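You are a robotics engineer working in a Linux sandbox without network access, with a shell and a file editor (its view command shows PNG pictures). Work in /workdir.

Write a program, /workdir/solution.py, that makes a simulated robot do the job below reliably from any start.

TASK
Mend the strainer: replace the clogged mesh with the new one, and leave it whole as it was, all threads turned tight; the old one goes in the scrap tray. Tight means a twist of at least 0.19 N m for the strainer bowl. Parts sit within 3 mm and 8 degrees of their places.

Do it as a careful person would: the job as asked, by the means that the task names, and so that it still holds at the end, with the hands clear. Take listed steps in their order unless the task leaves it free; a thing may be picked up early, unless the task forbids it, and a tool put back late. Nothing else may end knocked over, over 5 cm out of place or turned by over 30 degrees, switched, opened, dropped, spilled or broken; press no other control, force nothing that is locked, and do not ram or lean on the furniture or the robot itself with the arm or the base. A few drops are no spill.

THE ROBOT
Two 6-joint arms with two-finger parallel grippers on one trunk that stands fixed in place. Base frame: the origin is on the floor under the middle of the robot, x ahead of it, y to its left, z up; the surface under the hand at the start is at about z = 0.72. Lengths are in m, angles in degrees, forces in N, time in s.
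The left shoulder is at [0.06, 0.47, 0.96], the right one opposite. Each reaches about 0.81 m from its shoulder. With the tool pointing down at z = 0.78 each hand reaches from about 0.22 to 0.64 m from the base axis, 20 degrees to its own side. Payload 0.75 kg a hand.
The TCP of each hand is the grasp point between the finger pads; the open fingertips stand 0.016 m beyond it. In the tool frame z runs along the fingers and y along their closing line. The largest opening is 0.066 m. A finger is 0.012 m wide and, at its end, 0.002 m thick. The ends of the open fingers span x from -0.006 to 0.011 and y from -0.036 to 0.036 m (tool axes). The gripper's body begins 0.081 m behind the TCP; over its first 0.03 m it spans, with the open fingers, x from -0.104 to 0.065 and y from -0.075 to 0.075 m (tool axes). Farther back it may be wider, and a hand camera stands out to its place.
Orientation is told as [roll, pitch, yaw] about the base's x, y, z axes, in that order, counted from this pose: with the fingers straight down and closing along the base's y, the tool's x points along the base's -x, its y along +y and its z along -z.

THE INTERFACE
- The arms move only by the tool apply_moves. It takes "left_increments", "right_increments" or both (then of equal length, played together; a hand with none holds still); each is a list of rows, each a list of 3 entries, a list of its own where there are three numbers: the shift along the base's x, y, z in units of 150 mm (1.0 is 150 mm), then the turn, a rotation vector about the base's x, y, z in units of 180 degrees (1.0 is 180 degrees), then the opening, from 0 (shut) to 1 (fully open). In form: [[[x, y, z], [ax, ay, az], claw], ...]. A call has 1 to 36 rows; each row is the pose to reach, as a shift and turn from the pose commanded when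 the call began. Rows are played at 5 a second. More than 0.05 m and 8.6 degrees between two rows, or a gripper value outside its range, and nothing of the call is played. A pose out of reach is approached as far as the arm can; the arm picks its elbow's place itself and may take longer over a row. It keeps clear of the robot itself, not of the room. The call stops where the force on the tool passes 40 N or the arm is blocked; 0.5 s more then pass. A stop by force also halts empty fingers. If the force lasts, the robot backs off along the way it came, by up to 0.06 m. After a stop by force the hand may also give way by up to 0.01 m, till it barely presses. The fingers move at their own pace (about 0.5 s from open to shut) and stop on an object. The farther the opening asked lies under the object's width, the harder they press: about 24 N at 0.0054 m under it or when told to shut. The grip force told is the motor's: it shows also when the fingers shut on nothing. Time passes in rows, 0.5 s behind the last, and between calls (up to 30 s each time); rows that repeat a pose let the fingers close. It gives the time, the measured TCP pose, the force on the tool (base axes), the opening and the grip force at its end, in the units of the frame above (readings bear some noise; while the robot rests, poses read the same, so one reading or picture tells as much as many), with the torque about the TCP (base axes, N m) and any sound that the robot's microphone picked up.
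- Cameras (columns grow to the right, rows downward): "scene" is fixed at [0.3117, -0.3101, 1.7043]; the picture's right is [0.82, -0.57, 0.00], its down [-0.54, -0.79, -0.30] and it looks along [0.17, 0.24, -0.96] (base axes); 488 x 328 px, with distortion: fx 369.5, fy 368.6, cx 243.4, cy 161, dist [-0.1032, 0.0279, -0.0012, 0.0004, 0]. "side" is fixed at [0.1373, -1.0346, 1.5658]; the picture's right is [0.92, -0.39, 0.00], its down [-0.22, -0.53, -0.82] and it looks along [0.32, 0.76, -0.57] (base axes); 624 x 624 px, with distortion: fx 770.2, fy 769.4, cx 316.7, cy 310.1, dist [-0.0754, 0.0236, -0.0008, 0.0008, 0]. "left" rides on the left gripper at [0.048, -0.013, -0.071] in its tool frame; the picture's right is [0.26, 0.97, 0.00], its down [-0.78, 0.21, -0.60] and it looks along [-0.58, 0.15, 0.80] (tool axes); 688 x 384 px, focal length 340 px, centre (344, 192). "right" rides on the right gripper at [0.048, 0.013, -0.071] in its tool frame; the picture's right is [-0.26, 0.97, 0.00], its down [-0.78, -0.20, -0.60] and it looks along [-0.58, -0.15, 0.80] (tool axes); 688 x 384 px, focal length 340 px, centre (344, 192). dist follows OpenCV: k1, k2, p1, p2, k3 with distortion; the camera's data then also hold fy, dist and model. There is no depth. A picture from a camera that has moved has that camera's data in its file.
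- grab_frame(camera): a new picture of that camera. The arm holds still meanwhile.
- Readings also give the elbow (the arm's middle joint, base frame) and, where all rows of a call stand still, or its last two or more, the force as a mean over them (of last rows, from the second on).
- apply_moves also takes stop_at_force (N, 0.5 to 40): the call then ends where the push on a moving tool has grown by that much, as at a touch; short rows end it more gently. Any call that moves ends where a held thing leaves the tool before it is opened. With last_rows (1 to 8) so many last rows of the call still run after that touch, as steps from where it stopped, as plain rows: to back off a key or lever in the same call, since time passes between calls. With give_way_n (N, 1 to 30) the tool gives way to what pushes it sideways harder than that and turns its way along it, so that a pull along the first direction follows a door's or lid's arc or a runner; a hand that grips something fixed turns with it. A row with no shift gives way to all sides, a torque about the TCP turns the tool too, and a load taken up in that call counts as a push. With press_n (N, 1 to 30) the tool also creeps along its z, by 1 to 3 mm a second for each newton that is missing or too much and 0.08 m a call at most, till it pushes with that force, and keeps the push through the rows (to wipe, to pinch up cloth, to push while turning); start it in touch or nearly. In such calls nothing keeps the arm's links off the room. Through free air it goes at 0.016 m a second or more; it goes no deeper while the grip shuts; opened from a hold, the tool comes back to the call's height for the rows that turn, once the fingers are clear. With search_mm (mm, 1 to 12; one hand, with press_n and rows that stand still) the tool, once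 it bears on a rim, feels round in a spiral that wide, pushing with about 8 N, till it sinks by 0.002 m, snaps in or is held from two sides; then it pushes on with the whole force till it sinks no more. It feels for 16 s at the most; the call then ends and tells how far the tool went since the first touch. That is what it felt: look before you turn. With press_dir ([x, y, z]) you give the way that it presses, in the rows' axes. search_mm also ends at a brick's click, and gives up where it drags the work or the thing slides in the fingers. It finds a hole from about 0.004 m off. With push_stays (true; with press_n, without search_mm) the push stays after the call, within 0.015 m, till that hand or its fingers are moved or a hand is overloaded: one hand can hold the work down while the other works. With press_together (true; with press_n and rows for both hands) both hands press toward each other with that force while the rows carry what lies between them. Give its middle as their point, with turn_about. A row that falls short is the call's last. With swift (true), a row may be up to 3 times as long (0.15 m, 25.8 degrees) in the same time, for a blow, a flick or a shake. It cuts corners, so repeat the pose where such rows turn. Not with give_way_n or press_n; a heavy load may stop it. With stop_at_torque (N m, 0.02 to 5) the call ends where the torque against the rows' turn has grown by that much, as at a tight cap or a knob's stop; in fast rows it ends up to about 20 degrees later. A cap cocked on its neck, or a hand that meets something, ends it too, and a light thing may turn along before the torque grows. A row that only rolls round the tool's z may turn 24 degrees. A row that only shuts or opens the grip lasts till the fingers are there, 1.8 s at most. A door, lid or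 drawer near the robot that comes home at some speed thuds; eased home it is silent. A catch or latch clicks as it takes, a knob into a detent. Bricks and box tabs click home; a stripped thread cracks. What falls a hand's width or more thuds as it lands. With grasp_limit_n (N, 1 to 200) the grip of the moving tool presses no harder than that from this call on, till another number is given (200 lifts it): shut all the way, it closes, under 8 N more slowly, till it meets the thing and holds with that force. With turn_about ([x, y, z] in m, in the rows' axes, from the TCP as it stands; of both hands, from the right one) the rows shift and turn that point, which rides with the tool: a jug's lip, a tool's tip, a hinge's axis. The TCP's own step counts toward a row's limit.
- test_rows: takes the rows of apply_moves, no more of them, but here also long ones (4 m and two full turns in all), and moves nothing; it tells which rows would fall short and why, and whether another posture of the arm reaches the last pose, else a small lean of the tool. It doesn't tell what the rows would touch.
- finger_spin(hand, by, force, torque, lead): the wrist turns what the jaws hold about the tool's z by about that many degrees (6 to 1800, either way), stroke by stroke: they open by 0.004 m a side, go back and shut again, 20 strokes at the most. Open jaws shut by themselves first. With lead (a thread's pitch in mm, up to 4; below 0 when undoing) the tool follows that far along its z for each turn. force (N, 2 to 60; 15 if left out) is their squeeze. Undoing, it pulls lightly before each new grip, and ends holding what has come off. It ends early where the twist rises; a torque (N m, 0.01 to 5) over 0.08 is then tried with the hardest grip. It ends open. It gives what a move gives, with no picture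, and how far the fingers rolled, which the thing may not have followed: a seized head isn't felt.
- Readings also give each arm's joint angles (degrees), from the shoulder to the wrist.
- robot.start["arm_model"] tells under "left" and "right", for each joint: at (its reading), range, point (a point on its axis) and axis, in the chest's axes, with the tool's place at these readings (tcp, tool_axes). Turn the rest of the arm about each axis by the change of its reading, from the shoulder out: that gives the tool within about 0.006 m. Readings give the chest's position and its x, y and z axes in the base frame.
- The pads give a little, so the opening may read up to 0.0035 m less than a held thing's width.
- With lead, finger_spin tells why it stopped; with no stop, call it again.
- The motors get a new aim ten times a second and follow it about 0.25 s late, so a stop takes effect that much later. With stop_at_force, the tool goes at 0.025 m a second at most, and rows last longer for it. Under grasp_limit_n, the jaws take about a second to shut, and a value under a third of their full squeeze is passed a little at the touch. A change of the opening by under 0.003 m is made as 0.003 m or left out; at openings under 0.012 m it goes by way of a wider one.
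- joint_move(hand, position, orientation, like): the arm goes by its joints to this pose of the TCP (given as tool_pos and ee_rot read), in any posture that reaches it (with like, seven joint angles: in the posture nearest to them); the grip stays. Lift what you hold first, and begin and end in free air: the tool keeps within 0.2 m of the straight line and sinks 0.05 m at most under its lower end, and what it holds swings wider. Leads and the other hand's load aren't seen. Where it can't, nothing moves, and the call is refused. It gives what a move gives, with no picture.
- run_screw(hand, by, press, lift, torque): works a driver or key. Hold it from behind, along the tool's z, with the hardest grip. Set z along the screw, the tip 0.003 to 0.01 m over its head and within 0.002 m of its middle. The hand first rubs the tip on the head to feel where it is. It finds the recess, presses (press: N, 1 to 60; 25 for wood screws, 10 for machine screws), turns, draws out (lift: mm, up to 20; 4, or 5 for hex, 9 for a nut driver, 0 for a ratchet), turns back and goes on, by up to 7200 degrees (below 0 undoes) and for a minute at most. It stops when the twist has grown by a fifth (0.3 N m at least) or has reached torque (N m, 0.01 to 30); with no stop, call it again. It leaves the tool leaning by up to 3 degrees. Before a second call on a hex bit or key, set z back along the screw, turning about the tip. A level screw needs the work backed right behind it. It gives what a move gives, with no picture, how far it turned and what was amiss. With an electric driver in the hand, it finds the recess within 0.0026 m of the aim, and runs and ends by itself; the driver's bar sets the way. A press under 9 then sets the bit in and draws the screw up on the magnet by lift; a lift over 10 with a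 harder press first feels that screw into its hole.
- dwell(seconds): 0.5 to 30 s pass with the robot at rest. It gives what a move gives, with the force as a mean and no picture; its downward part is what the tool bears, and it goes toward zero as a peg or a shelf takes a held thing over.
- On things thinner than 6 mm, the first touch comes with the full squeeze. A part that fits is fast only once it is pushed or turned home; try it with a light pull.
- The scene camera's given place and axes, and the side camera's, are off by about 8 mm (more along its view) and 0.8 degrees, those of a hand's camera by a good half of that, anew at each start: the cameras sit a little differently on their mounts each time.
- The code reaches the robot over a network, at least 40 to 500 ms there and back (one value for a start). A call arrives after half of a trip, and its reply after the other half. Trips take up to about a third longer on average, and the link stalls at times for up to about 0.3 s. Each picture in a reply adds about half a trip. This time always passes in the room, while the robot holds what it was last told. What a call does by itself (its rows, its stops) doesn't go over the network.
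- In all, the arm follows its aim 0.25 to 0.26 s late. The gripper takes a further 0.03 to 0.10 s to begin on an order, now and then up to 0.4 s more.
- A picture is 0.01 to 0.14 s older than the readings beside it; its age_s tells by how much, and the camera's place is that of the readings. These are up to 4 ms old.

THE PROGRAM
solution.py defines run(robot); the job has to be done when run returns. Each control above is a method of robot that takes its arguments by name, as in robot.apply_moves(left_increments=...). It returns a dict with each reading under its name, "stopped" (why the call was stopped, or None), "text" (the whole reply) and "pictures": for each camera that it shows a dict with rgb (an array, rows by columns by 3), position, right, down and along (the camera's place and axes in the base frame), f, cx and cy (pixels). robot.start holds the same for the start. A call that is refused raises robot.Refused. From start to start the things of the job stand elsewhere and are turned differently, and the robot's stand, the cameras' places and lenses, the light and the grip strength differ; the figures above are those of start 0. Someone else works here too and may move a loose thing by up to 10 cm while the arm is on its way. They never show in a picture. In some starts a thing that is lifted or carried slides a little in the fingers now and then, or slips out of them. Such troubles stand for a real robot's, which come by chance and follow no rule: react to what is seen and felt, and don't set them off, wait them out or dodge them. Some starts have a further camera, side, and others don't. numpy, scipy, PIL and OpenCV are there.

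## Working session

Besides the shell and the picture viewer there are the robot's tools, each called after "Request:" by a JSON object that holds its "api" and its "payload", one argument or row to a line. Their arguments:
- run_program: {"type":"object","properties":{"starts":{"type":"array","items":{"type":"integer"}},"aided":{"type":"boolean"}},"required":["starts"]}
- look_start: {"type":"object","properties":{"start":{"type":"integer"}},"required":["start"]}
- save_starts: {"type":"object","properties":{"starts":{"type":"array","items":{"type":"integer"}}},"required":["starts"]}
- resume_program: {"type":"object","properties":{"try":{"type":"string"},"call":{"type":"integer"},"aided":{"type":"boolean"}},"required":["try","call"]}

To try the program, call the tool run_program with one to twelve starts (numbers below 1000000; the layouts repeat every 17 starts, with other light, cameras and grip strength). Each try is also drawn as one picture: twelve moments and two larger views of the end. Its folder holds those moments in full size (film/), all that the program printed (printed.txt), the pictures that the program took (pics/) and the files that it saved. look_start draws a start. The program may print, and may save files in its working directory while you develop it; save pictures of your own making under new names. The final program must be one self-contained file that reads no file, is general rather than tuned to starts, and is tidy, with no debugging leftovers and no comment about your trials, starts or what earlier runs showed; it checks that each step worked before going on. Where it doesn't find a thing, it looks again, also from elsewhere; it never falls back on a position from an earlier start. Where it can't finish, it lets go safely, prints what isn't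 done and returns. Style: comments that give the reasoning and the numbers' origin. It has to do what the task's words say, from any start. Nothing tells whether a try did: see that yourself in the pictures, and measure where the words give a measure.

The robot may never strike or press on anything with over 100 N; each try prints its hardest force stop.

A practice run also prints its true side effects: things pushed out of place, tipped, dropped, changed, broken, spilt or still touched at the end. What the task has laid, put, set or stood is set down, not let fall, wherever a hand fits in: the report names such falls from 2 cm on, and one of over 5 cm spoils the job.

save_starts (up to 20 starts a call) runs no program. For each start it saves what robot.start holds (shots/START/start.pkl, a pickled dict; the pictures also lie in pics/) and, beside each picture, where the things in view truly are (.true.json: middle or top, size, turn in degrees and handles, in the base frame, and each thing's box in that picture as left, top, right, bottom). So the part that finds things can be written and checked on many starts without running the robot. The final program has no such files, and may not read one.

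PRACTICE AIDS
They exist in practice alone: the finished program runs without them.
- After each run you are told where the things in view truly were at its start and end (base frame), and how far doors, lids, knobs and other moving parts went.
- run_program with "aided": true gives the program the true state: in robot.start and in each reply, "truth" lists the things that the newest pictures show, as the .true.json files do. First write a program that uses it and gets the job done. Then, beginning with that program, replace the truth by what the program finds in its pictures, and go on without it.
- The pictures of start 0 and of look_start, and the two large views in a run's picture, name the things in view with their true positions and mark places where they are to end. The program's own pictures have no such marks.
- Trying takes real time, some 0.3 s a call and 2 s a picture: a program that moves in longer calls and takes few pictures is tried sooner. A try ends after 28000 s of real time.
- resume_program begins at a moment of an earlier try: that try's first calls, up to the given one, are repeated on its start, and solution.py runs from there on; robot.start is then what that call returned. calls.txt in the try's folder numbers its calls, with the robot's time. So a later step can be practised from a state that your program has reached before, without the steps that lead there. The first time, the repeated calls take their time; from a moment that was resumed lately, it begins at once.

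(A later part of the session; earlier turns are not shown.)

```bash
cd /workdir; wc -l src/*.py; cat tools/build.sh; awk 'length>120 {print FILENAME": "FNR": "length}' src/*.py; cat src/e_job.py
```

```text
   99 src/a_geom.py
  202 src/b_cam.py
  107 src/c_kit.py
  218 src/c_parts.py
  135 src/c_room.py
  327 src/d_arm.py
  744 src/e_job.py
 1832 total
#!/bin/bash
cd /workdir
cat src/[a-y]_*.py > tools/final.py
sed 's/^\( *\)self.x, self.covariance = self.x + change/\1self.debug = pixels(self.x + change), weight\n&/' tools/final.py > tools/prog.py
src/c_parts.py: 213: 122
src/e_job.py: 200: 128
src/e_job.py: 286: 130
src/e_job.py: 313: 130
src/e_job.py: 318: 121
src/e_job.py: 327: 132
src/e_job.py: 347: 132
src/e_job.py: 372: 124
src/e_job.py: 480: 128
src/e_job.py: 589: 125
src/e_job.py: 592: 124
src/e_job.py: 620: 129
src/e_job.py: 628: 130
# ---------------------------------------------------------------- the job

PAD = np.array([0.003, 0.0, 0.008])     # the middle of the finger pads, in the tool frame
# Rolled nearly half round, the hand carries its camera on the far side, so that the camera
# looks down on the work even where the fingers lean forward to gain reach.
FLIPPED = 160
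ROLLS = (FLIPPED, -FLIPPED, 130, -130, 100, -100, 65, -65, 30, -30, 0)
LEANS = range(0, -49, -6)
CRUISE_Z = BOARD_Z + BOWL.height + 0.04  # at this height the hand clears a bowl that stands anywhere
SEEN, SURELY_SEEN = 0.35, 0.55          # a fit's merit where a part is expected, and anywhere else
# The thread has three turns, and may catch up to a turn late. Over its last 28 degrees the twist
# grows to 0.3 N m; then the bowl is home, and each further degree would add 0.15 N m.
FREE_TURN, UNDO_TURN, LONGEST_TURN = 1040, 1300, 1560
TIGHT_TWIST, HOME_TWIST = 0.19, 0.38    # what the task asks for, and what only a bowl that is home gives


class Mishap(Exception):
    """Something did not go as planned, and the step has to begin afresh."""


class TwistGauge:
    """Judges the twists read while the bowl is closed step by step."""

    def __init__(self):
        self.readings, self.rising, self.tight = [], False, False

    def note(self, reading):
        self.readings.append(reading)
        # What the wrist reads while the thread runs free is its own friction.
        twists = np.array(self.readings) - np.clip(np.percentile(self.readings, 25), 0.03, 0.15)
        self.rising = twists[-3:].max() > 0.14
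        # A reading wavers by 0.05 N m, so that one over the mark proves nothing. Either the bowl is
        # felt to be home, or, as weak jaws slide before that, it has kept over the mark for 16 degrees.
        self.tight = twists[-1] > HOME_TWIST or (twists[-12:] > TIGHT_TWIST).sum() >= 8


def tilt_of(pose):
    return angle_between(pose[:3, 2], UP)


def grip_pose(height, lean):
    """The tool in a part's frame, with the pads at this height on its axis."""
    return frame(UP * height, tool_axes(0, lean)) @ frame(-PAD)


class Job:
    def __init__(self, robot):
        self.robot, self.bench = robot, Bench()
        self.arms = [Arm(robot, "right"), Arm(robot, "left")]
        self.arm = None                 # the arm at work; the other one rests at the side
        self.part = self.held = None    # the part in the hand, and its pose in the tool frame
        self.first_held = None          # that pose when it was taken
        self.width = 0.0                # what the opening reads while that part is held
        self.last_seen = np.zeros(3)    # where it was taken, or where it slipped out
        self.turned = 0                 # degrees by which the bowl has been turned in this go

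    # ---- getting about

    def load(self):
        """The part in the hand, as solids in the tool frame."""
        return [apply(self.held, self.part.cloud)] if self.part else []

    def in_hand(self):
        """The fingers and what they hold, as solids in the kit frame."""
        return [apply(self.arm.pose, solid) for solid in finger_solids(self.arm.opening) + self.load()]

    def check(self, reply):
        if self.part and self.arm.opening < self.width - 0.004:
            raise Mishap(f"the {self.part.name} slipped out of the fingers")
        if reply["stopped"]:
            raise Mishap(reply["stopped"])

    def travel(self, end):
        """Take the empty hand over everything to the end pose."""
        arm = self.arm
        headroom = self.bench.headroom(hand_solids(FULL_OPENING), 0.025)
        # It also keeps to the cruising height, as things may have been moved unseen.
        path = arm.route(end, lambda pose: max(headroom(pose), CRUISE_Z - pose[2, 3]))
        if path[0][2, 3] > arm.pose[2, 3] + 0.005:
            self.check(arm.move(path[0], pace=0.012))
        if arm.astray:
            arm.wake()
        self.check(arm.move(*path[1:], end))

    def rest(self):
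        if self.arm:
            arm = self.arm
            spot = arm.shoulder + arm.into_kit[:3, :3] @ [0.25, 0.03 * arm.side, 0.03]
            self.travel(frame(spot, tool_axes(arm.heading(spot) + FLIPPED * arm.side)))
        self.arm = None

    def use(self, arm):
        if arm is not self.arm:
            self.rest()
            self.arm = arm
            arm.tell_stand(self.bench.stand, 0.001)

    def nearest_arms(self, point):
        return sorted(self.arms, key=lambda arm: np.linalg.norm(arm.shoulder - point))

    # ---- seeing

    def look(self):
        """A picture from the hand at work, by which its pose and the stand's are corrected."""
        arm, bench = self.arm, self.bench
        solids = lambda: bench.solids() + [apply(arm.pose, solid) for solid in self.load()]
        view = arm.look(solids())
        if view.fit.at_odds and arm.last_look is not None:
            # The stand may have been moved. Its plate is sought by colour, and must prove itself by its edges.
            before = arm.errors.copy(), arm.covariance.copy()
            view.hide(self.in_hand())
            bench.move_stand(match_level(view, np.r_[BOARD[:2], PLATE_Z], (0.09, 0.15), np.radians(range(-40, 41, 4)),
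                                         [(PLATE, SLATE, 1), (PLATE, WOOD, -1)])[0])
            arm.tell_stand(bench.stand, 0.006)
            view = arm.look(solids())
            if not view.fit.shows_stand:
                arm.errors, arm.covariance = before
                view.fit.at_odds, view.pose = True, arm.pose @ arm.mount
        bench.move_stand(level_pose(*arm.errors[STAND]))
        return view

    def look_at_strainer(self):
        """A look before going down on the strainer, which must stand where it was aimed for."""
        aimed, view = self.bench.axis(0), self.look()
        if view.fit.at_odds or np.linalg.norm(self.bench.axis(0) - aimed) > 0.01:
            raise Mishap("the strainer is not where it was")
        return view

    def survey(self, spot, arm=None, distance=0.28, slant=0):
        """Look down on a spot through the gap between the fingers, from `slant` degrees to the right."""
        self.use(arm or self.nearest_arms(spot)[0])
        arm = self.arm
        heading = arm.heading(spot)
        sideways = rotation(np.radians(slant) * rotation(UP * np.radians(heading))[:, 0])
        for lean, roll in product((-30, -15, 0), (FLIPPED, 145, 130)):
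            axes = sideways @ tool_axes(heading + roll * arm.side, lean)
            eye = spot - distance * axes @ unit(np.array([-0.38, 0, 1]))
            pose = arm.drawn_in(frame(eye, axes) @ frame(-arm.mount[:3, 3]))
            if arm.reaches(pose):
                break
        self.travel(pose)
        view = self.look()
        if view.fit.sound:
            self.bench.note_bare_wood(view)
        return view

    def surveys(self, near):
        """Views of a place, and then of all the table, the nearer places first."""
        yield self.survey(np.r_[near[:2], BOARD_Z])
        spots = [np.array([x, y, BOARD_Z]) for x in (-0.07, 0.04, 0.15) for y in (-0.42, -0.27, -0.12, 0.12, 0.27, 0.4)]
        for spot in sorted(spots, key=lambda spot: np.linalg.norm(spot - near) + 0.2 * (spot[1] * near[1] < 0)):
            yield self.survey(spot)

    def find_kit(self):
        """Place the kit frame from a fixed camera, and set each arm's errors by a first look."""
        for self.arm in self.arms:
            self.arm.wake()
            spot = self.arm.shoulder + [0.25, 0.03 * self.arm.side, 0.03]
            self.check(self.arm.move(*self.arm.route(frame(spot, tool_axes(FLIPPED * self.arm.side)), lambda pose: 0)))
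        self.arm = None
        for camera in sorted({"scene", "side"} & set(self.robot.start["pictures"])):
            view = View(self.robot.grab_frame(camera=camera)["pictures"][camera])
            kit, area = match_level(view, np.array([0.5, 0, BOARD_Z]), (0.25, 0.35), np.radians(np.arange(-44, 45, 2)),
                                    [(BOARD, WOOD, 1), (PLATE, SLATE, 1)])
            if area > 0.02:
                break
        else:
            raise Trouble("the kit's board is not to be seen")
        for arm in self.arms:
            arm.into_kit = np.linalg.inv(kit)
        for arm in self.nearest_arms(np.zeros(3))[::-1]:
            views = (self.survey(np.array([x, 0.12 * arm.side, BOARD_Z]), arm, 0.32) for x in (0.03, -0.03, 0.09))
            if not any(view.fit.shows_stand for view in views):
                raise Trouble(f"the {arm.name} camera does not make out the strainer's stand")
            for x in (0.1, -0.02):
                view = self.survey(np.array([x, 0.2 * arm.side, BOARD_Z]), arm)
                if self.bench.tray is None:
                    self.see_tray(view)
                if NEW_MESH not in self.bench.poses:
                    self.search(NEW_MESH, view)
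        # Nothing is taken apart before the new mesh and the place for the old one are known.
        if self.bench.tray is None:
            self.find_tray()
        if NEW_MESH not in self.bench.poses:
            self.find(NEW_MESH)

    def see_tray(self, view):
        """Look for the red tray: within 0.12 m of where it was, or else anywhere on the board."""
        old = self.bench.tray
        middle, half = (np.r_[BOARD[:2], 0], BOARD[2:]) if old is None else (old[:3, 3], (0.12, 0.12))
        view.hide(self.in_hand())
        tray, area = match_level(view, middle + UP * 0.75, half, np.radians(np.arange(-90, 90, 6)),
                                 [(TRAY, RED, 1), (TRAY, WOOD, -1)])
        # An eighth of the tray must show; the old mesh alone is smaller than that.
        if area > 0.002:
            self.bench.tray = tray
        return area > 0.002

    def find_tray(self):
        if not any(map(self.see_tray, self.surveys((self.bench.stand if self.bench.tray is None else self.bench.tray)[:3, 3]))):
            raise Trouble("the scrap tray is nowhere to be seen")

    def track(self, part, view):
        """Whether the part is where it was thought to be; its pose is bettered if so."""
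        pose, seated = self.bench.poses[part], self.bench.on_strainer(part)
        fit = part.track(view, pose, (0.002, 0.004, 0.15) if seated else (0.005, 0.002, 0.15), NECK_Z * seated)
        if fit.merit > SEEN:
            self.bench.note(part, fit.pose, view)
        return fit.merit > SEEN

    def sightings(self, part, view, rests):
        """Fits of the part in one of these rests anywhere in the view, off the strainer."""
        bench, hidden = self.bench, view.hidden
        view.hide(self.in_hand() + bench.decoys(view.pose[:3, 3]) + bench.solids(part)
                  + [cylinder(0.017, NECK_Z, 0.865) + bench.axis(0)])
        fits, view.hidden = part.search(view, bench.ground, rests), hidden
        # A standing part's round top is harder to mistake than the straight sides of a lying one.
        return [fit for fit in fits if within(TABLE, np.eye(4), part.middle(fit.pose))
                and fit.merit > SURELY_SEEN - 0.1 * (tilt_of(fit.pose) < 25)]

    def neighbours(self, spot, but=None):
        """The parts on the board that a move of 0.1 m could bring under a hand at this spot."""
        return [part for part, pose in self.bench.poses.items() if part is not but
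                and np.linalg.norm((pose[:3, 3] - spot)[:2]) < 0.2 and self.bench.ground(pose[:3, 3]) == BOARD_Z]

    def watch(self, parts, view):
        """Whether one of these parts is seen to stand in a new place, which is then noted."""
        moved = False
        for part in parts:
            old = self.bench.poses[part]
            if part.track(view, old, (0.002, 0.002, 0.15)).merit < SURELY_SEEN:
                for fit in self.sightings(part, view, part.rests[:1])[:1]:
                    if 0.01 < np.linalg.norm((fit.pose - old)[:2, 3]) < 0.12:
                        self.bench.poses[part], moved = fit.pose, True
        return moved

    def search(self, part, view):
        """Whether the part stands or lies anywhere in the view, off the strainer."""
        bench, eye = self.bench, view.pose[:3, 3]
        fits = self.sightings(part, view, part.rests)
        if not fits:
            return False
        # One outline can suit several poses, or be chance: a view from another side decides.
        spot = part.middle(fits[0].pose)
        left = np.sign(np.cross(spot - self.nearest_arms(spot)[0].shoulder, eye - spot)[2])
        for slant in (15 * left, -15 * left):
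            view = self.survey(spot, slant=slant)
            best = max((part.track(view, fit.pose, (0.002, 0.002, 0.04)) for fit in fits), key=lambda fit: fit.merit)
            if best.merit > SEEN:
                bench.note(part, part.right_way_round(view, best.pose), view)
                return True
        return False

    def find(self, part):
        """Look for a part where it was, on the strainer and all over the table."""
        bench = self.bench
        for view in self.surveys(part.middle(bench.poses[part]) if part in bench.poses else self.last_seen):
            if part in bench.poses and self.track(part, view):
                return
            if self.may_sit(part) and view.shows(view.project(bench.axis(part.seat + part.height))):
                # It may have fallen back into its seat, and sit there askew.
                fit = part.track(view, frame(bench.axis(part.seat + 0.003)), (0.002, 0.005, 3), NECK_Z)
                if fit.merit > SURELY_SEEN:
                    bench.poses[part] = fit.pose
                    return
            if self.search(part, view):
                return
        raise Trouble(f"the {part.name} is nowhere to be seen")

    def may_sit(self, part):
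        """Whether the strainer is in a state to have this part on top."""
        others = [other for other in self.bench.poses if other is not part and self.bench.on_strainer(other)]
        return len(others) == {PLUG: 1, BOWL: 2}.get(part, 0)

    def feel(self, view):
        """Measure how the part lies in the fingers."""
        part, pose = self.part, self.arm.pose
        before, pad = pose @ self.held, apply(pose, PAD)
        floor = NECK_Z * (np.linalg.norm((before - self.bench.stand)[:2, 3]) < 0.015)
        down = -unit(UP - pose[2, 1] * pose[:3, 1])
        ways = np.array([down, np.cross(pose[:3, 1], down), pose[:3, 1]])
< truncated lines 308-480 >
...     if in_tray and not self.see_tray(view):
                self.check(arm.move(arm.drawn_in(shifted(arm.pose, 0.1 * UP))))
                if not self.see_tray(self.look()):
                    raise Mishap("the tray is not where it was")
            if np.linalg.norm((spots(arm) - part.middle(goal))[:, :2], axis=1).min() < 0.02:
                return goal
        raise Mishap(f"the place for the {part.name} keeps changing")

    def let_go(self, goal):
        """Open, go up, and see whether the part stays at the goal."""
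        arm, part = self.arm, self.part
        self.check(arm.set_claw(1.0))
        self.bench.poses[part], self.part = goal, None
        self.check(arm.move(self.above(part, arm.pose), pace=0.008))
        if not self.track(part, self.look()):
            raise Mishap(f"the {part.name} did not stay as it was put")

    def set_down(self, spots, tilt=0, in_tray=False):
        if not in_tray and self.neighbours(spots(self.arm)[0]) and self.arm.pose[2, 3] > CRUISE_Z:
            # Before going down between the other parts, see that they are where they were.
            self.bring(spots, tilt, lowest=min(self.arm.pose[2, 3], CRUISE_Z + 0.02))
        goal = self.bring(spots, tilt, in_tray)
        tool = goal @ np.linalg.inv(self.held)
        self.check(self.arm.move(shifted(tool, 0.006 * UP), pace=0.006))
        # The soft arm takes up 3 mm too much without harm, and the height is known to that.
        self.check(self.arm.move(shifted(tool, -0.003 * UP), pace=0.003, free=False))
        self.let_go(self.part.resting(np.r_[goal[:2, 3], self.bench.ground(goal[:3, 3])], 0, 0) if 0 < abs(tilt) < 50 else goal)

    def check_grip(self):
        """A part that has slid or turned far in the fingers is better set down and taken anew."""
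        moved = np.linalg.inv(self.first_held) @ self.held
        pad = apply(np.linalg.inv(self.held), PAD)
        if np.linalg.norm(apply(moved, pad) - pad) > 0.012 or tilt_of(moved) > 12:
            raise Mishap(f"the {self.part.name} has slid in the fingers")

    def level_over_seat(self):
        """The height of the held part's foot, once it is found to be upright on the strainer's axis."""
        pose = self.arm.pose @ self.held
        if np.linalg.norm((pose - self.bench.stand)[:2, 3]) > 0.009 or tilt_of(pose) > 12:
            raise Mishap(f"the {self.part.name} hangs askew over the strainer")
        return pose[2, 3]

    def insert(self):
        """Put the part in the hand into its seat. It has 2 to 3 mm of play at the rim."""
        arm, part = self.arm, self.part
        # Hanging lower than thought it would hit the strainer, so it halts just clear of that.
        for short in (part.radius + 0.03, 0):
            self.check_grip()
            axes = self.bring(self.seating(part), 0, short=short)[:3, :3]
        tool = lambda z, aside=0: frame(self.bench.axis(z) + aside, axes) @ np.linalg.inv(self.held)
        self.check(arm.settle(tool(self.level_over_seat())))
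        for aside in np.vstack([np.zeros((2, 3)), ring(0.002, 0, 5)]):
            self.check(arm.move(tool(part.rim + 0.005, aside), pace=0.006))
            self.feel(self.look_at_strainer())
            self.level_over_seat()
            self.check(arm.settle(tool(part.rim + 0.003, aside)))
            # Friction may leave the hand 0.008 m short; on the rim, the soft arm presses with 4 N.
            self.check(arm.move(tool(part.rim - 0.015, aside), pace=0.002, free=False))
            self.feel(self.look())
            # The bowl stands round the mesh even on the rim, so that it may be let go there too.
            if self.level_over_seat() < part.rim + (0.006 if part is BOWL else -0.003):
                self.check(arm.move(tool(part.seat - 0.002, aside), pace=0.003, free=False))
                return self.let_go(frame(self.bench.axis(part.seat), axes))
            arm.doubt_kit(0.0005, 0)
        raise Mishap(f"the {part.name} does not go in")

    def seating(self, part):
        return lambda arm: [self.bench.axis(part.seat)]

    def parking(self, part, near, shun=None):
        return lambda arm: self.bench.free_spots(part, near, arm.shoulder, shun)

    def recover(self):
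        """After a mishap: set down what is held, open the hand and raise it."""
        arm, part = self.arm, self.part
        if part and arm.opening >= self.width - 0.004:
            pose = arm.pose @ self.held
            if np.linalg.norm(pose[:3, 3] - self.last_seen) > 0.008:
                lies = tilt_of(pose) > 50
                try:
                    return self.set_down(self.parking(part, pose[:3, 3]), 90 * lies)
                except (Mishap, Trouble):
                    if self.part:
                        # No good place is within reach, so it goes down on whatever is under it.
                        drop = self.bench.headroom(hand_solids(self.width) + self.load(), 0)(arm.pose)
                        arm.move(shifted(arm.pose, UP * min(drop, 0)), pace=0.006, free=False)
            else:
                self.bench.poses[part] = pose
        if self.part:
            self.last_seen, self.part = arm.pose[:3, 3], None
        arm.set_claw(1.0)
        arm.move(arm.drawn_in(shifted(arm.pose, 0.04 * UP)), pace=0.01, free=False)
        arm.doubt_kit(0.003, 0.001)

    def carry(self, part, spots, put, done):
        """Take a part to one of spots(arm) and put() it there, till done() holds for what is seen."""
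        sure, failed = self.bench.on_strainer(part), []
        for _ in range(10):
            try:
                if not sure:
                    self.find(part)
                if done():
                    return
                pose = self.bench.poses[part]
                lies = tilt_of(pose) >= 25
                direct = not lies and self.plan(part, spots, failed)
                # What lies, or cannot go straight to its place, is first stood up on the board.
                places = self.parking(part, pose[:3, 3] if lies else self.bench.axis(0))
                way = direct or self.plan(part, places, failed)
                if not way:
                    self.make_room(part)
                    continue
                arm, grip, opening, tilt = way
                failed.append(self.bench.poses[part] @ grip)
                self.use(arm)
                self.take(part, grip, opening)
                put() if direct else self.set_down(places, tilt)
                failed.pop()
                sure = True
            except Mishap as mishap:
                print(f"Trying again: {mishap}.")
                self.recover()
                sure = False
        raise Trouble(f"the {part.name} could not be put in its place")

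    def make_room(self, part):
        """Move away the nearest loose part that may keep the hand from this one."""
        poses, spot = self.bench.poses, part.middle(self.bench.poses[part])
        distance = lambda other: np.linalg.norm((other.middle(poses[other]) - spot)[:2])
        others = [other for other in (BOWL, NEW_MESH) if other is not part and other in poses
                  and not self.bench.on_strainer(other) and distance(other) < 0.14]
        if not others:
            raise Trouble(f"no hand gets at the {part.name} where it is")
        other = min(others, key=distance)
        spots = self.parking(other, poses[other][:3, 3], shun=spot)
        self.carry(other, spots, lambda: self.set_down(spots), lambda: distance(other) > 0.14 and tilt_of(poses[other]) < 25)

    def park(self, part):
        spots = self.parking(part, self.bench.axis(0) + 0.05 * unit(self.nearest_arms(np.zeros(3))[0].shoulder * [0, 1, 0]))
        self.carry(part, spots, lambda: self.set_down(spots),
                   lambda: not self.bench.on_strainer(part) and tilt_of(self.bench.poses[part]) < 25)

    def scrap(self, part):
        self.find_tray()
        spots = lambda arm: self.bench.tray[:3, 3] + np.vstack([TRAY_Z * UP, ring(0.015, TRAY_Z, 4)])
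        self.carry(part, spots, lambda: self.set_down(spots, in_tray=True),
                   lambda: within(TRAY, self.bench.tray, part.middle(self.bench.poses[part]), -0.012))

    def seat(self, part):
        def done():
            pose = self.bench.poses[part]
            off = pose[:3, 3] - self.bench.axis(part.seat)
            return tilt_of(pose) < 8 and np.hypot(*off[:2]) < 0.004 and abs(off[2]) < 0.003
        self.carry(part, self.seating(part), self.insert, done)

    # ---- the thread

    def strokes(self):
        """The arm, grip and swing to either side with which the bowl is turned.

        Where upright fingers do not reach, they lean, and the hand goes round on a cone.
        """
        for lean in (0, 8, 12, 16, 20, 25, 30):
            for arm in self.nearest_arms(self.bench.axis(NECK_Z)):
                grip, foot = grip_pose(BOWL.holds[0][0], lean), self.bench.axis(BOWL.seat)
                for swing in range(150, 59, -10):
                    tools = [frame(foot, rotation(UP * np.radians(arm.heading(foot) + side * swing))) @ grip for side in (1, -1)]
                    if all(arm.reaches(tool) for tool in tools):
                        return arm, grip, swing
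        raise Trouble("no hand reaches the bowl to turn it")

    def swing(self, pose, angle, climb=0.0, **options):
        """Carry the hand from this pose round the strainer's axis; returns the pose aimed at."""
        shares = np.linspace(0, 1, int(abs(angle) / 7.5) + 2)[1:]
        path = [shifted(turned(pose, UP * np.radians(angle * share), self.bench.axis(0)), UP * climb * share) for share in shares]
        self.arm.follow(path, free=self.arm.claw > 0, **options)
        return path[-1]

    def twist_felt(self):
        """The twist against closing, as the mean of two readings."""
        replies = self.arm.reply, self.robot.dwell(seconds=0.5)
        return -np.mean([reply[self.arm.name + "_moment"] for reply in replies], 0) @ self.arm.pose[:3, 2]

    def turn_bowl(self, way, fast):
        """Undo the bowl (way 1) or close it (-1), stroke by stroke; returns whether it came tight.

        If `fast`, the bowl is taken to be at the start of its thread and the free turns go in whole strokes.
        """
        arm, grip, swing = self.strokes()
        self.use(arm)
        self.width, heading = BOWL.holds[0][1], arm.heading(self.bench.axis(0))

        def level():
            begun = BOWL_TIGHT_Z if way > 0 else BOWL.seat
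            return np.clip(begun + way * PITCH * self.turned / 360, BOWL_TIGHT_Z, BOWL.seat)

        def tool(roll):
            return frame(self.bench.axis(level()), rotation(UP * np.radians(heading + roll))) @ grip

        self.travel(self.above(BOWL, tool(0)))
        self.look_at_strainer()
        self.check(arm.move(self.above(BOWL, tool(0)), tool(0), pace=0.008))
        roll, gauge = 0, TwistGauge()
        while not gauge.tight and self.turned < (UNDO_TURN if way > 0 else LONGEST_TURN):
            self.swing(tool(roll), -way * swing - roll)
            self.check(arm.reply)
            roll = -way * swing
            self.look()
            self.check(arm.settle(tool(roll)))
            self.shut(BOWL)
            pose = arm.pose
            while way * roll < swing and not gauge.tight:
                # Near the end of the thread it goes in steps of 5 degrees, and of 2 once the twist rises.
                step = 2 if gauge.rising else max(5, fast * (FREE_TURN - self.turned))
                angle, z = min(swing - way * roll, 2 * swing if way > 0 else step), level()
                roll, self.turned = roll + way * angle, self.turned + angle
                guard = {"stop_at_torque": 0.4} if way < 0 and angle > 5 else {}
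                pose = self.swing(pose, way * angle, level() - z, **guard)
                if arm.reply["stopped"] or arm.opening < self.width - 0.003:
                    self.turned -= angle
                    raise Mishap(arm.reply["stopped"] or "the bowl slipped in the fingers")
                if way < 0:
                    gauge.note(self.twist_felt())
            self.check(arm.set_claw(1.0))
            arm.doubt_kit(0.001, 0.0003)
            self.look()
        self.swing(tool(roll), -roll)
        self.bench.poses[BOWL] = frame(self.bench.axis(level()))
        self.check(arm.move(self.above(BOWL, tool(0)), pace=0.01))
        return gauge.tight

    def work_thread(self, way):
        """Turn the bowl all the way; returns whether it came tight, and whether it is seen to be down."""
        self.turned = 0
        for attempt in range(5):
            try:
                tight = self.turn_bowl(way, fast=attempt == 0)
                if not self.track(BOWL, self.look()):
                    self.find(BOWL)
                down = self.bench.poses[BOWL][2, 3] < (BOWL_TIGHT_Z + BOWL.seat) / 2
                return tight, down and self.bench.on_strainer(BOWL)
            except Mishap as mishap:
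                print(f"Trying again: {mishap}.")
                self.recover()
                self.find(BOWL)
                if not self.bench.on_strainer(BOWL):
                    return False, False
        raise Trouble("the bowl cannot be turned")

    def unscrew(self):
        if all(self.work_thread(1)[1] for _ in range(3)):
            raise Trouble("the bowl's thread does not come undone")

    def close(self):
        """Put the bowl on and screw it down; if its thread does not take, begin anew."""
        for _ in range(3):
            self.seat(BOWL)
            if all(self.work_thread(-1)):
                return
            print("Trying again: the bowl did not come down tight.")
            if self.bench.on_strainer(BOWL):
                self.unscrew()
                self.park(BOWL)
        raise Trouble("the bowl's thread does not come tight")


def run(robot):
    job = Job(robot)
    steps = [("find the kit", job.find_kit),
             ("unscrew the bowl", job.unscrew),
             ("take the bowl off", lambda: job.park(BOWL)),
             ("take the plug off", lambda: job.park(PLUG)),
             ("put the clogged mesh in the scrap tray", lambda: job.scrap(OLD_MESH)),
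             ("put the new mesh in", lambda: job.seat(NEW_MESH)),
             ("put the plug back", lambda: job.seat(PLUG)),
             ("screw the bowl back on tight", job.close),
             ("see that the clogged mesh is still in the tray", lambda: job.scrap(OLD_MESH)),
             ("draw the hand back", job.rest)]
    failures = (Trouble, Mishap, robot.Refused)
    try:
        while steps:
            steps[0][1]()
            steps.pop(0)
        print("The strainer is mended.")
    except failures as failure:
        print(f"Giving up: {failure}. Not done: {'; '.join(name for name, _ in steps)}.")
        for step in (job.recover, job.rest) if job.arm else ():
            try:
                step()
            except failures as failure:
                print(f"The hand could not be drawn back: {failure}.")
```

```bash
cd /workdir; sed -n 268,445p src/e_job.py
```

```text
        raise Trouble(f"the {part.name} is nowhere to be seen")

    def may_sit(self, part):
        """Whether the strainer is in a state to have this part on top."""
        others = [other for other in self.bench.poses if other is not part and self.bench.on_strainer(other)]
        return len(others) == {PLUG: 1, BOWL: 2}.get(part, 0)

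    def feel(self, view):
        """Measure how the part lies in the fingers."""
        part, pose = self.part, self.arm.pose
        before, pad = pose @ self.held, apply(pose, PAD)
        floor = NECK_Z * (np.linalg.norm((before - self.bench.stand)[:2, 3]) < 0.015)
        down = -unit(UP - pose[2, 1] * pose[:3, 1])
        ways = np.array([down, np.cross(pose[:3, 1], down), pose[:3, 1]])

        def fit_near(slide, turn, spread):
            # The flat pads let it slide down, along them and turn about their closing line; the
            # other ways are only the camera's own error.
            placed = lambda x: turned(shifted(before, slide * down + x[:3] @ ways), (turn + x[3]) * ways[2] + x[4] * ways[1], pad)
            return part.fit(view, placed, spread, floor, True)

        fit = fit_near(0, 0, [0.002, 0.0015, 0.0004, 0.012, 0.004])
        if fit.share < 0.75:
            # It may have slid by anything up to its whole length over the pads. Such a fit has to
            # find clearly more of the outline, by the square root of the number of points.
            left = apply(before, part.cloud)[:, 2].max() - pad[2]
            slid = [fit_near(slide, turn, [0.004, 0.002, 0.0004, 0.06, 0.004])
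                    for slide in np.arange(0, max(left, 0) + 0.004, 0.01) for turn in (0, -0.2, 0.2)]
            fit = max([fit] + [each for each in slid if (each.pose - before)[2, 3] < 0.006],
                      key=lambda each: each.share * np.sqrt(len(each.good)) + (each is fit))
        if fit.share > 0.4:
            self.held = np.linalg.inv(pose) @ fit.pose

    # ---- planning

    def fits(self, arm, tool, *rises):
        """Whether the arm can go straight down to this pose from the heights that `rises` ask for."""
        if arm.stretch(tool) > WRIST_REACH or rises[0](tool) > 0:
            return False
        return arm.reaches(tool) and arm.stretch(shifted(tool, UP * max(rises[1](tool), 0))) <= WRIST_REACH

    def stances(self, part, pose, arm):
        """Ways to take a part: (cost, its pose, the tool in its frame, the tilt to set it down at)."""
        middle, tilt = part.middle(pose), tilt_of(pose)
        if tilt < 25:
            return [(k - lean, part.posed(middle, 0, arm.heading(middle) + roll * arm.side), grip_pose(part.holds[0][0], lean), 0)
                    for lean in LEANS for k, roll in enumerate(ROLLS)]
        toward = np.degrees(np.arctan2(pose[1, 2], pose[0, 2]))
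        yaws = (toward, toward + 180) if part.bore else (toward,)
        # A cylinder may be taken off its middle, where something else is in the way there.
        heights = part.holds[1][0] + part.height * np.array([0, 0.15, -0.2, 0.28, -0.4] if len(part.stack) == 1 else [0])
        stances = []
        for yaw, sign, (rank, height) in product(yaws, (-1, 1), enumerate(heights)):
            stance = part.posed(middle, sign * tilt, yaw + 90 - 90 * sign)
            # Taken with the fingers slanting from its top end, and set down with an opposite slant
            # of 50 degrees at most, it comes up so far that it tips onto its foot.
            for slant in (45, 40, 50, 30, 20):
                left = max(0, tilt - slant - 50)
                if left < 0.75 * part.steady and rank < 3:
                    stances.append((5 * sign + 12 * rank + 2 * left, stance, grip_pose(height, sign * (tilt - slant)), sign * left))
            # Failing that, it is laid down again, turned so that it can be taken that way.
            stances += [(100 + abs(slant) + 12 * rank, stance, grip_pose(height, sign * (tilt - slant)), sign * tilt)
                        for slant in (0, 20, -20, 35, -35)]
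        return stances

    def placing(self, arm, part, held, spots, tilt, roll):
        """A pose for the part on the first of the spots that the hand can set it down on."""
        load, hand = [apply(held, part.cloud)], hand_solids(FULL_OPENING)
        rises = self.bench.headroom(hand, 0.005, part), self.bench.headroom(hand + load, 0.012, part)
        # What stays lying gets its top end toward the shoulder; otherwise the roll changes least.
        lies = abs(tilt) > 50
        rolls = ((0, 25, -25, 50, -50) if tilt < 0 else ROLLS[:4]) if lies else ROLLS
        rolls = sorted((arm.side * each for each in rolls), key=lambda each: abs(each - roll))
        for spot, each in product(spots[:None if lies else 40], rolls):
            pose = part.resting(spot, tilt, arm.heading(spot) + each)
            ends = apply(pose, np.outer((0.1, 0.9), UP * part.height))
            if lies and np.linalg.norm((spots[:, None] - ends)[..., :2], axis=2).min(0).max() > 0.012:
                continue
            if self.fits(arm, shifted(pose, 0.002 * UP) @ np.linalg.inv(held), *rises) and (not lies or any(
                    self.fits(arm, stance @ grip, *rises) for cost, stance, grip, _ in self.stances(part, pose, arm) if cost < 70)):
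                return pose
        return None

    def plan(self, part, spots, failed):
        """The arm, grip, opening and tilt with which to take the part and set it on one of spots(arm), or None."""
        pose, hand = self.bench.poses[part], hand_solids(FULL_OPENING)
        self.width = part.holds[int(tilt_of(pose) >= 25)][1]
        places, ways = {arm: spots(arm) for arm in self.arms}, []
        for rank, arm in enumerate(self.nearest_arms(pose[:3, 3])):
            spot = places[arm][0]
            for cost, stance, grip, tilt in self.stances(part, pose, arm):
                take, put = stance @ grip, part.resting(spot, tilt, arm.heading(spot) + FLIPPED * arm.side) @ grip
                # A millimetre of stretch past the easy reach counts as much as a degree of lean.
                cost += 7 * rank + 1000 * min(0.05, sum(max(0, arm.stretch(tool) - EASY_REACH) for tool in (take, put)))
                # What has gone wrong once, as by glare, is tried from another side the next time.
                cost += 15 * sum(np.linalg.norm(gap(take, tool)[3:]) < 0.3 for tool in failed)
                if arm.stretch(take) <= WRIST_REACH:
                    ways.append((cost, arm, stance, grip, tilt))
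        # In a tight place the fingers come with 0.006 m of play a side, and may brush what is beside them.
        for opening, margin in ((FULL_OPENING, 0.004), (self.width + 0.012, 0.001)):
            beside = self.bench.headroom(hand_solids(opening), margin, part)
            for _, arm, stance, grip, tilt in sorted(ways, key=lambda way: way[0]):
                take, held = stance @ grip, np.linalg.inv(grip)
                if (beside(take) <= 0
                        and self.fits(arm, take, beside, self.bench.headroom(hand + [apply(held, part.cloud)], 0.012, part))
                        and self.placing(arm, part, held, places[arm], tilt, arm.roll(take)) is not None):
                    self.bench.poses[part] = stance
                    return arm, grip, opening, tilt
        return None

    # ---- carrying

    def above(self, part, tool):
        """The pose over this one at which the fingertips are 0.012 m higher than the part."""
        top = apply(self.bench.poses[part], part.cloud)[:, 2].max()
        tips = apply(tool, np.vstack(finger_solids(FULL_OPENING)))[:, 2].min()
        return self.arm.drawn_in(shifted(tool, UP * (top + 0.012 - tips)), LONGEST_REACH)

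    def approach(self, part, grip, opening):
        """Bring the fingers round the part, having seen from just above that it is there."""
        arm, tool = self.arm, lambda: self.bench.poses[part] @ grip
        others, over = self.neighbours(tool()[:3, 3], part), self.above(part, tool())
        if others and not self.bench.on_strainer(part):
            self.travel(shifted(over, UP * max(0, CRUISE_Z + 0.005 - over[2, 3])))
            if self.watch(others, self.look()):
                raise Mishap("something has been moved")
        self.travel(over)
        for _ in range(3):
            aimed = tool()
            if not self.track(part, self.look()):
                raise Mishap(f"the {part.name} is not where it was")
            if np.linalg.norm(gap(aimed, tool())[:3]) < 0.005:
                break
            self.check(arm.move(self.above(part, tool())))
        if opening < FULL_OPENING:
            self.check(arm.settle(self.above(part, tool())))
            arm.set_claw(opening / FULL_OPENING)
        self.check(arm.move(self.above(part, tool()), tool(), pace=0.008))
        self.check(arm.settle(tool()))

    def shut(self, part):
        self.check(self.arm.set_claw(0.0))
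        if abs(self.arm.opening - self.width) > 0.003:
            raise Mishap(f"the fingers did not close on the {part.name}")

    def take(self, part, grip, opening):
        arm = self.arm
        self.approach(part, grip, opening)
        self.shut(part)
        threaded = part is BOWL and self.bench.on_strainer(part)
        self.part = part
        self.held = self.first_held = np.linalg.inv(grip)
        self.last_seen = self.bench.poses.pop(part)[:3, 3]
        start = arm.pose
        rise = self.bench.headroom(hand_solids(self.width) + self.load(), 0.015)(start)
        self.check(arm.move(shifted(start, 0.014 * UP), pace=0.005, free=False))
        if threaded and arm.pose[2, 3] < start[2, 3] + 0.003:
            self.recover()
            self.unscrew()
            raise Mishap("the bowl's thread still held it")
        self.check(arm.move(arm.drawn_in(shifted(start, UP * max(rise, 0.03)), LONGEST_REACH), pace=0.012))
        self.feel(self.look())

    def bring(self, spots, tilt, in_tray=False, short=0.0, lowest=0.0):
        """Carry the part till it hangs over one of spots(arm); gives the pose that it is to have there.

        The hand halts `short` of that place, and keeps over the height `lowest`.
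        """
        arm, part = self.arm, self.part
        for _ in range(5):
            goal = self.placing(arm, part, self.held, spots(arm), tilt, arm.roll(arm.pose))
            if goal is None:
                raise Mishap(f"the {part.name} cannot be set down as it is held")
            headroom = self.bench.headroom(hand_solids(self.width) + self.load(), 0.015)
            ground = self.bench.headroom(self.load(), 0)
            # It is carried no higher than it must be: 0.02 m over the board.
            path = arm.route(goal @ np.linalg.inv(self.held),
                             lambda pose: max(headroom(pose), ground(pose) + 0.02, lowest - pose[2, 3]))
```

```bash
cd /workdir; cat src/a_geom.py src/b_cam.py; cat tools/ed.py
```

```text
"""Mends the strainer: bowl off, plug off, clogged mesh to the scrap tray, new mesh in, all back and tight.

The motors' readings miss the hand's true pose by up to 6 degrees, while the parts have 2 to 3 mm
of play. So each hand steers by its own camera: the edges of the kit's board and stand in every
picture correct a model of the arm's errors (a Kalman filter). The loose parts are found by their
outlines, before they are taken, in the fingers and after they are let go. Whatever has been
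moved, has slid or has fallen is looked for and taken anew.

Lengths are in m. Angles are in degrees, except in rotation vectors, joint angles and spreads.
The program knows the shapes and colours of the kit, but takes all places from its pictures.
"""

from itertools import product

import cv2
import numpy as np
from scipy.spatial import ConvexHull
from scipy.spatial.transform import Rotation

UP = np.array([0.0, 0.0, 1.0])


class Trouble(Exception):
    """A step did not work and cannot be made good."""


# ---------------------------------------------------------------- poses (4 x 4 matrices)

def frame(position=(0, 0, 0), axes=np.eye(3)):
    pose = np.eye(4)
    pose[:3, :3], pose[:3, 3] = axes, position
    return pose


def rotation(vector):
    return cv2.Rodrigues(np.asarray(vector, float))[0]


def rotvec(axes):
    return Rotation.from_matrix(axes).as_rotvec()


def as_pose(step):
    """The pose that six numbers stand for: a shift and a rotation vector."""
    return frame(step[:3], rotation(step[3:6]))


def nudged(pose, step):
    """The pose shifted, and turned about its own origin, along the outer axes."""
    return frame(pose[:3, 3] + step[:3], rotation(step[3:6]) @ pose[:3, :3])


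def shifted(pose, shift):
    return frame(pose[:3, 3] + shift, pose[:3, :3])


def turned(pose, vector, pivot):
    """The pose turned by a rotation vector about a point."""
    return frame(pivot, rotation(vector)) @ shifted(pose, -pivot)


def gap(start, end):
    """The step with which nudged() leads from start to end."""
    return np.r_[end[:3, 3] - start[:3, 3], rotvec(end[:3, :3] @ start[:3, :3].T)]


def apply(pose, points):
    return np.asarray(points, float) @ pose[:3, :3].T + pose[:3, 3]


def unit(vectors):
    return vectors / (np.linalg.norm(vectors, axis=-1, keepdims=True) + 1e-12)


def across(vectors):
    """The length of the vectors' level parts."""
    return np.linalg.norm(vectors[..., :2], axis=-1)


def angle_between(a, b):
    return np.degrees(np.arccos(np.clip(unit(a) @ unit(b), -1, 1)))


def wrapped(degrees):
    return (degrees + 180) % 360 - 180


def slopes(function, x, step=1e-5):
    """Jacobian by forward differences."""
    base = function(x)
    return np.stack([(function(x + step * e) - base) / step for e in np.eye(len(x))], -1)


def tool_axes(heading, lean=0.0, roll=0.0):
    """Fingers down, then rolled, then leaning forward by `lean` toward `heading` (degrees)."""
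    turn = Rotation.from_euler("zyz", [roll, -lean, heading], degrees=True).as_matrix()
    return turn @ np.diag([-1.0, 1.0, -1.0])


# ---------------------------------------------------------------- pictures

class View:
    """A picture with its camera's pose (columns: right, down, along) and the colour of the board's wood in it."""

    def __init__(self, picture, pose=None, wood=np.float32([180, 150, 112])):
        self.picture = picture
        self.image = picture["rgb"].astype(np.float32)
        self.focal = np.array([picture["f"], picture.get("fy", picture["f"])], float)
        self.centre = np.array([picture["cx"], picture["cy"]], float)
        self.distortion = np.array(picture.get("dist", np.zeros(5)), float)
        self.pose = self.given_pose(picture) if pose is None else pose
        self.wood = wood
        self.hidden = np.zeros(self.image.shape[:2], bool)

    @staticmethod
    def given_pose(picture):
        axes = np.array([picture["right"], picture["down"], picture["along"]], float).T
        return frame(picture["position"], Rotation.from_matrix(axes).as_matrix())

    def project(self, points, pose=None):
        """Pixels of the points; those behind the camera or far aside land outside the picture."""
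        pose = self.pose if pose is None else pose
        local = (np.asarray(points, float) - pose[:3, 3]) @ pose[:3, :3]
        flat = local[..., :2] / np.maximum(local[..., 2:], 1e-3)
        if self.distortion.any():
            k1, k2, p1, p2, k3 = self.distortion
            x, y = flat[..., 0], flat[..., 1]
            r2 = np.minimum(x * x + y * y, 1.2)
            gain = 1 + r2 * (k1 + r2 * (k2 + r2 * k3))
            flat = np.stack([x * gain + 2 * p1 * x * y + p2 * (r2 + 2 * x * x),
                             y * gain + 2 * p2 * x * y + p1 * (r2 + 2 * y * y)], -1)
        return flat * self.focal + self.centre

    def ray(self, pixels):
        flat = (np.asarray(pixels, float) - self.centre) / self.focal
        if self.distortion.any():
            flat = cv2.undistortPoints(flat.reshape(-1, 1, 2), np.eye(3), self.distortion).reshape(flat.shape)
        return unit(np.concatenate([flat, np.ones(flat.shape[:-1] + (1,))], -1) @ self.pose[:3, :3].T)

    def on_level(self, pixels, z):
        ray, eye = self.ray(pixels), self.pose[:3, 3]
        return eye + ray * (z - eye[2]) / ray[..., 2:]

    def contains(self, pixels, margin=4):
        height, width = self.image.shape[:2]
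        return ((pixels > margin) & (pixels < [width - 1 - margin, height - 1 - margin])).all(-1)

    def normals(self, points, tangents, pose=None):
        """Outward normals in the picture of an outline that runs counter-clockwise as it is seen."""
        along = unit(self.project(points + 1e-4 * tangents, pose) - self.project(points, pose))
        return along[:, ::-1] * [-1, 1]

    def colours(self, rgb):
        """Logarithms of the colours, less the wood's. The 10 levels added keep the grain of dark parts down."""
        return np.log((rgb + 10) / (self.wood + 10))

    def answers(self, judge):
        """For 16 ways that an edge may face: how well one within 2 px of each pixel suits the judge."""
        log = self.colours(cv2.GaussianBlur(self.image, (0, 0), 0.8))
        right, down = cv2.Sobel(log, -1, 1, 0), cv2.Sobel(log, -1, 0, 1)
        slope = (right ** 2 + down ** 2).sum(2) + 1e-3
        answers = []
        for turn in np.arange(16) * np.pi / 8:
            x, y = float(np.cos(turn)), float(np.sin(turn))
            inner, outer = (cv2.warpAffine(log, np.array([[1, 0, k * x], [0, 1, k * y]]), log.shape[1::-1])
                            for k in (2, -2))
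            # Only an edge that faces this way within some 30 degrees counts, and all clear ones count alike.
            square = np.clip((((x * right + y * down) ** 2).sum(2) / slope - 0.6) / 0.25, 0, 1)
            answers.append(cv2.dilate(np.minimum(judge(inner, outer), 0.7) * square / 0.7, np.ones((5, 5))))
        return np.array(answers)

    def hide(self, solids, margin=4):
        """Leave out the pixels that these convex solids (each a cloud of points) cover."""
        mask = np.zeros(self.image.shape[:2], np.uint8)
        for solid in solids:
            solid = solid[(solid - self.pose[:3, 3]) @ self.pose[:3, 2] > 0.004]
            if len(solid):
                hull = cv2.convexHull(np.clip(self.project(solid), -2e4, 2e4).round().astype(np.int32))
                cv2.fillConvexPoly(mask, hull, 1)
        self.hidden = cv2.dilate(mask, np.ones((2 * margin + 1,) * 2, np.uint8)) > 0

    def shows(self, pixels):
        at = np.clip(pixels.round(), 0, np.array(self.hidden.shape[::-1]) - 1).astype(int)
        return self.contains(pixels) & ~self.hidden[at[..., 1], at[..., 0]]


def sample(image, pixels):
    grid = pixels.reshape(len(pixels), -1, 2).astype(np.float32)
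    values = cv2.remap(image, grid[..., 0], grid[..., 1], cv2.INTER_LINEAR, borderMode=cv2.BORDER_REPLICATE)
    return values.reshape(pixels.shape[:-1] + image.shape[2:])


# A judge rates from 0 to 1 whether the colours inside and outside of a line make the edge that
# it stands for. Colours are taken relative to the board's wood, so that neither exposure nor
# colour cast shows in them.

def step_judge(step):
    """For an edge that is known by the ratio of its two colours."""
    hue, size = unit(np.array(step, np.float32)), np.linalg.norm(step)

    def judge(inner, outer):
        along = (inner - outer) @ hue
        aside = np.linalg.norm(inner - outer - along[..., None] * hue, axis=-1)
        share = np.clip(along / size, 1e-6, None)
        return np.minimum(share, share ** -1.5) * np.exp(-0.5 * (aside / (0.08 + 0.15 * np.abs(along))) ** 2)
    return judge


def colour_gap(colours, colour, spread):
    """Their squared distance from a colour (brightness, red less green, blue less green)."""
    red, green, blue = np.moveaxis(colours, -1, 0)
    return sum(((seen - middle) / size) ** 2
               for seen, middle, size in zip((green, red - green, blue - green), colour, spread))


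def likeness(colours, colour, spread):
    """Nearly 1 within the colour's spread, and nearly 0 from twice as far."""
    return np.exp(-0.125 * colour_gap(colours, colour, spread) ** 2)


class Profiles:
    """How well each place along the normals, up to `reach` px either way, suits its edge."""

    def __init__(self, view, pixels, normals, judges, reach):
        self.reach = int(reach)
        span = np.arange(-self.reach - 4, self.reach + 5)
        across = np.arange(-2, 3)[:, None] * (normals[:, ::-1] * [1, -1])[:, None, None]
        line = pixels[:, None] + span[:, None] * normals[:, None]
        self.rgb = sample(view.image, line[:, :, None] + across).mean(2)
        log = view.colours(self.rgb)
        inner = (log[:, 1:-7] + log[:, 2:-6] + log[:, 3:-5]) / 3
        outer = (log[:, 5:-3] + log[:, 6:-2] + log[:, 7:-1]) / 3
        self.steps, self.score = inner - outer, np.zeros(inner.shape[:2], np.float32)
        for judge in set(judges):
            self.score[judges == judge] = judge(inner[judges == judge], outer[judges == judge])
        self.score *= view.contains(line[:, 4:-4], 3)

    def likeliest(self, jacobian, stiffness, x):
        """The change of x that puts most edges in place, by a random search that narrows down."""
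        random, pool = np.random.default_rng(0), np.zeros((1, len(x)))
        rows, slack = np.arange(len(jacobian)), self.reach / 3
        while slack > 1:
            width = 2 * int(slack / 2) + 1
            soft = cv2.blur(cv2.dilate(np.minimum(self.score, 0.7), np.ones((1, width))), (width, 1))
            spread = np.linalg.inv(stiffness + jacobian.T @ jacobian / (len(rows) * 2 * slack ** 2))
            trials = np.vstack([pool, pool[random.integers(len(pool), size=1500)]
                                + random.normal(size=(1500, len(x))) @ np.linalg.cholesky(spread).T])
            at = np.clip(np.round(trials @ jacobian.T).astype(int) + self.reach, 0, 2 * self.reach)
            merit = soft[rows, at].mean(1) - 0.002 * (((x + trials) @ stiffness) * (x + trials)).sum(1)
            pool, slack = trials[np.argsort(-merit)[:50]], slack / 1.5
        return pool[0]

    def edges(self):
        """The offset (px) of the best edge on each normal, and its quality from 0 to 1."""
        span = np.arange(-self.reach, self.reach + 1)
        best = (self.score * np.exp(-0.5 * (span / (self.reach + 1)) ** 2)).argmax(1)
        rows, near = np.arange(len(best)), np.arange(-2, 3)
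        # The fraction of a pixel comes from the centroid of the steepest part of the slope.
        slope = np.clip(-np.einsum("ntc,nc->nt", np.gradient(self.rgb, axis=1), self.steps[rows, best]), 0, None)
        peak = best + near[slope[rows[:, None], best[:, None] + 4 + near].argmax(1)]
        mass = slope[rows[:, None], peak[:, None] + 4 + near]
        mass = np.clip(mass - 0.35 * mass[:, 2:3], 0, None) + 1e-9
        return peak - self.reach + mass @ near / mass.sum(1), self.score[rows, best]


class EdgeFit:
    """Fits the parameters x of a model to a picture's edges, under a Gaussian prior about 0.

    model(x) gives the edges that can be seen at x: a function from the parameters to their
    pixels, their outward normals and their judges. They are sought 3.5 times as far as the
    prior leaves them in doubt, and count as good to `grain` pixels. `good` tells which
    of them were found in the end.
    """

    def __init__(self, view, model, prior, grain=1.0):
        prior = np.diag(np.square(prior)) if np.ndim(prior) == 1 else prior
        stiffness = np.linalg.inv(prior)
        self.x, self.covariance, reach, rounds = np.zeros(len(prior)), prior, None, 3
        while rounds:
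            pixels, normals, judges = model(self.x)
            self.normals, self.judges, self.good = normals, judges, np.zeros(len(judges), bool)
            if len(judges) < 8:
                return
            jacobian = slopes(lambda y: (pixels(y) * normals).sum(1) / grain, self.x)
            if reach is None:
                reach = min(120, 3.5 * np.sqrt(np.percentile(((jacobian @ prior) * jacobian).sum(1), 90)))
            profiles = Profiles(view, pixels(self.x), grain * normals, judges, max(reach, 3))
            if reach > 4:
                self.x, reach = self.x + profiles.likeliest(jacobian, stiffness, self.x), reach / 4
                continue
            offset, quality = profiles.edges()
            trust, change = np.clip((quality - 0.15) / 0.35, 0, 1), np.zeros(len(prior))
            # Least squares, in which edges that lie far off the rest count less and less.
            for scale in (3, 2, 1.5, 1, 1):
                weight = trust / (1 + ((jacobian @ change - offset) / scale) ** 2) ** 2
                information = jacobian.T @ (jacobian * weight[:, None]) + stiffness
                change = np.linalg.solve(information, jacobian.T @ (weight * offset) - stiffness @ self.x)
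            self.x, self.covariance = self.x + change, np.linalg.inv(information)
            self.good, rounds = weight > 0.25, rounds - 1


def sub(path,a,b,cnt=1):
    s=open(path).read(); assert s.count(a)>=1,(path,a); assert cnt!=1 or s.count(a)==1,(path,a,s.count(a)); open(path,'w').write(s.replace(a,b))
def between(path,a,b,new):
    s=open(path).read(); assert s.count(a)==1,(a,s.count(a)); i=s.index(a); k=s.index(b,i); open(path,'w').write(s[:i]+new+s[k:])
G,B,K,C,R,A,J=['/workdir/src/'+n+'.py' for n in('a_geom','b_cam','c_kit','c_parts','c_room','d_arm','e_job')]
```

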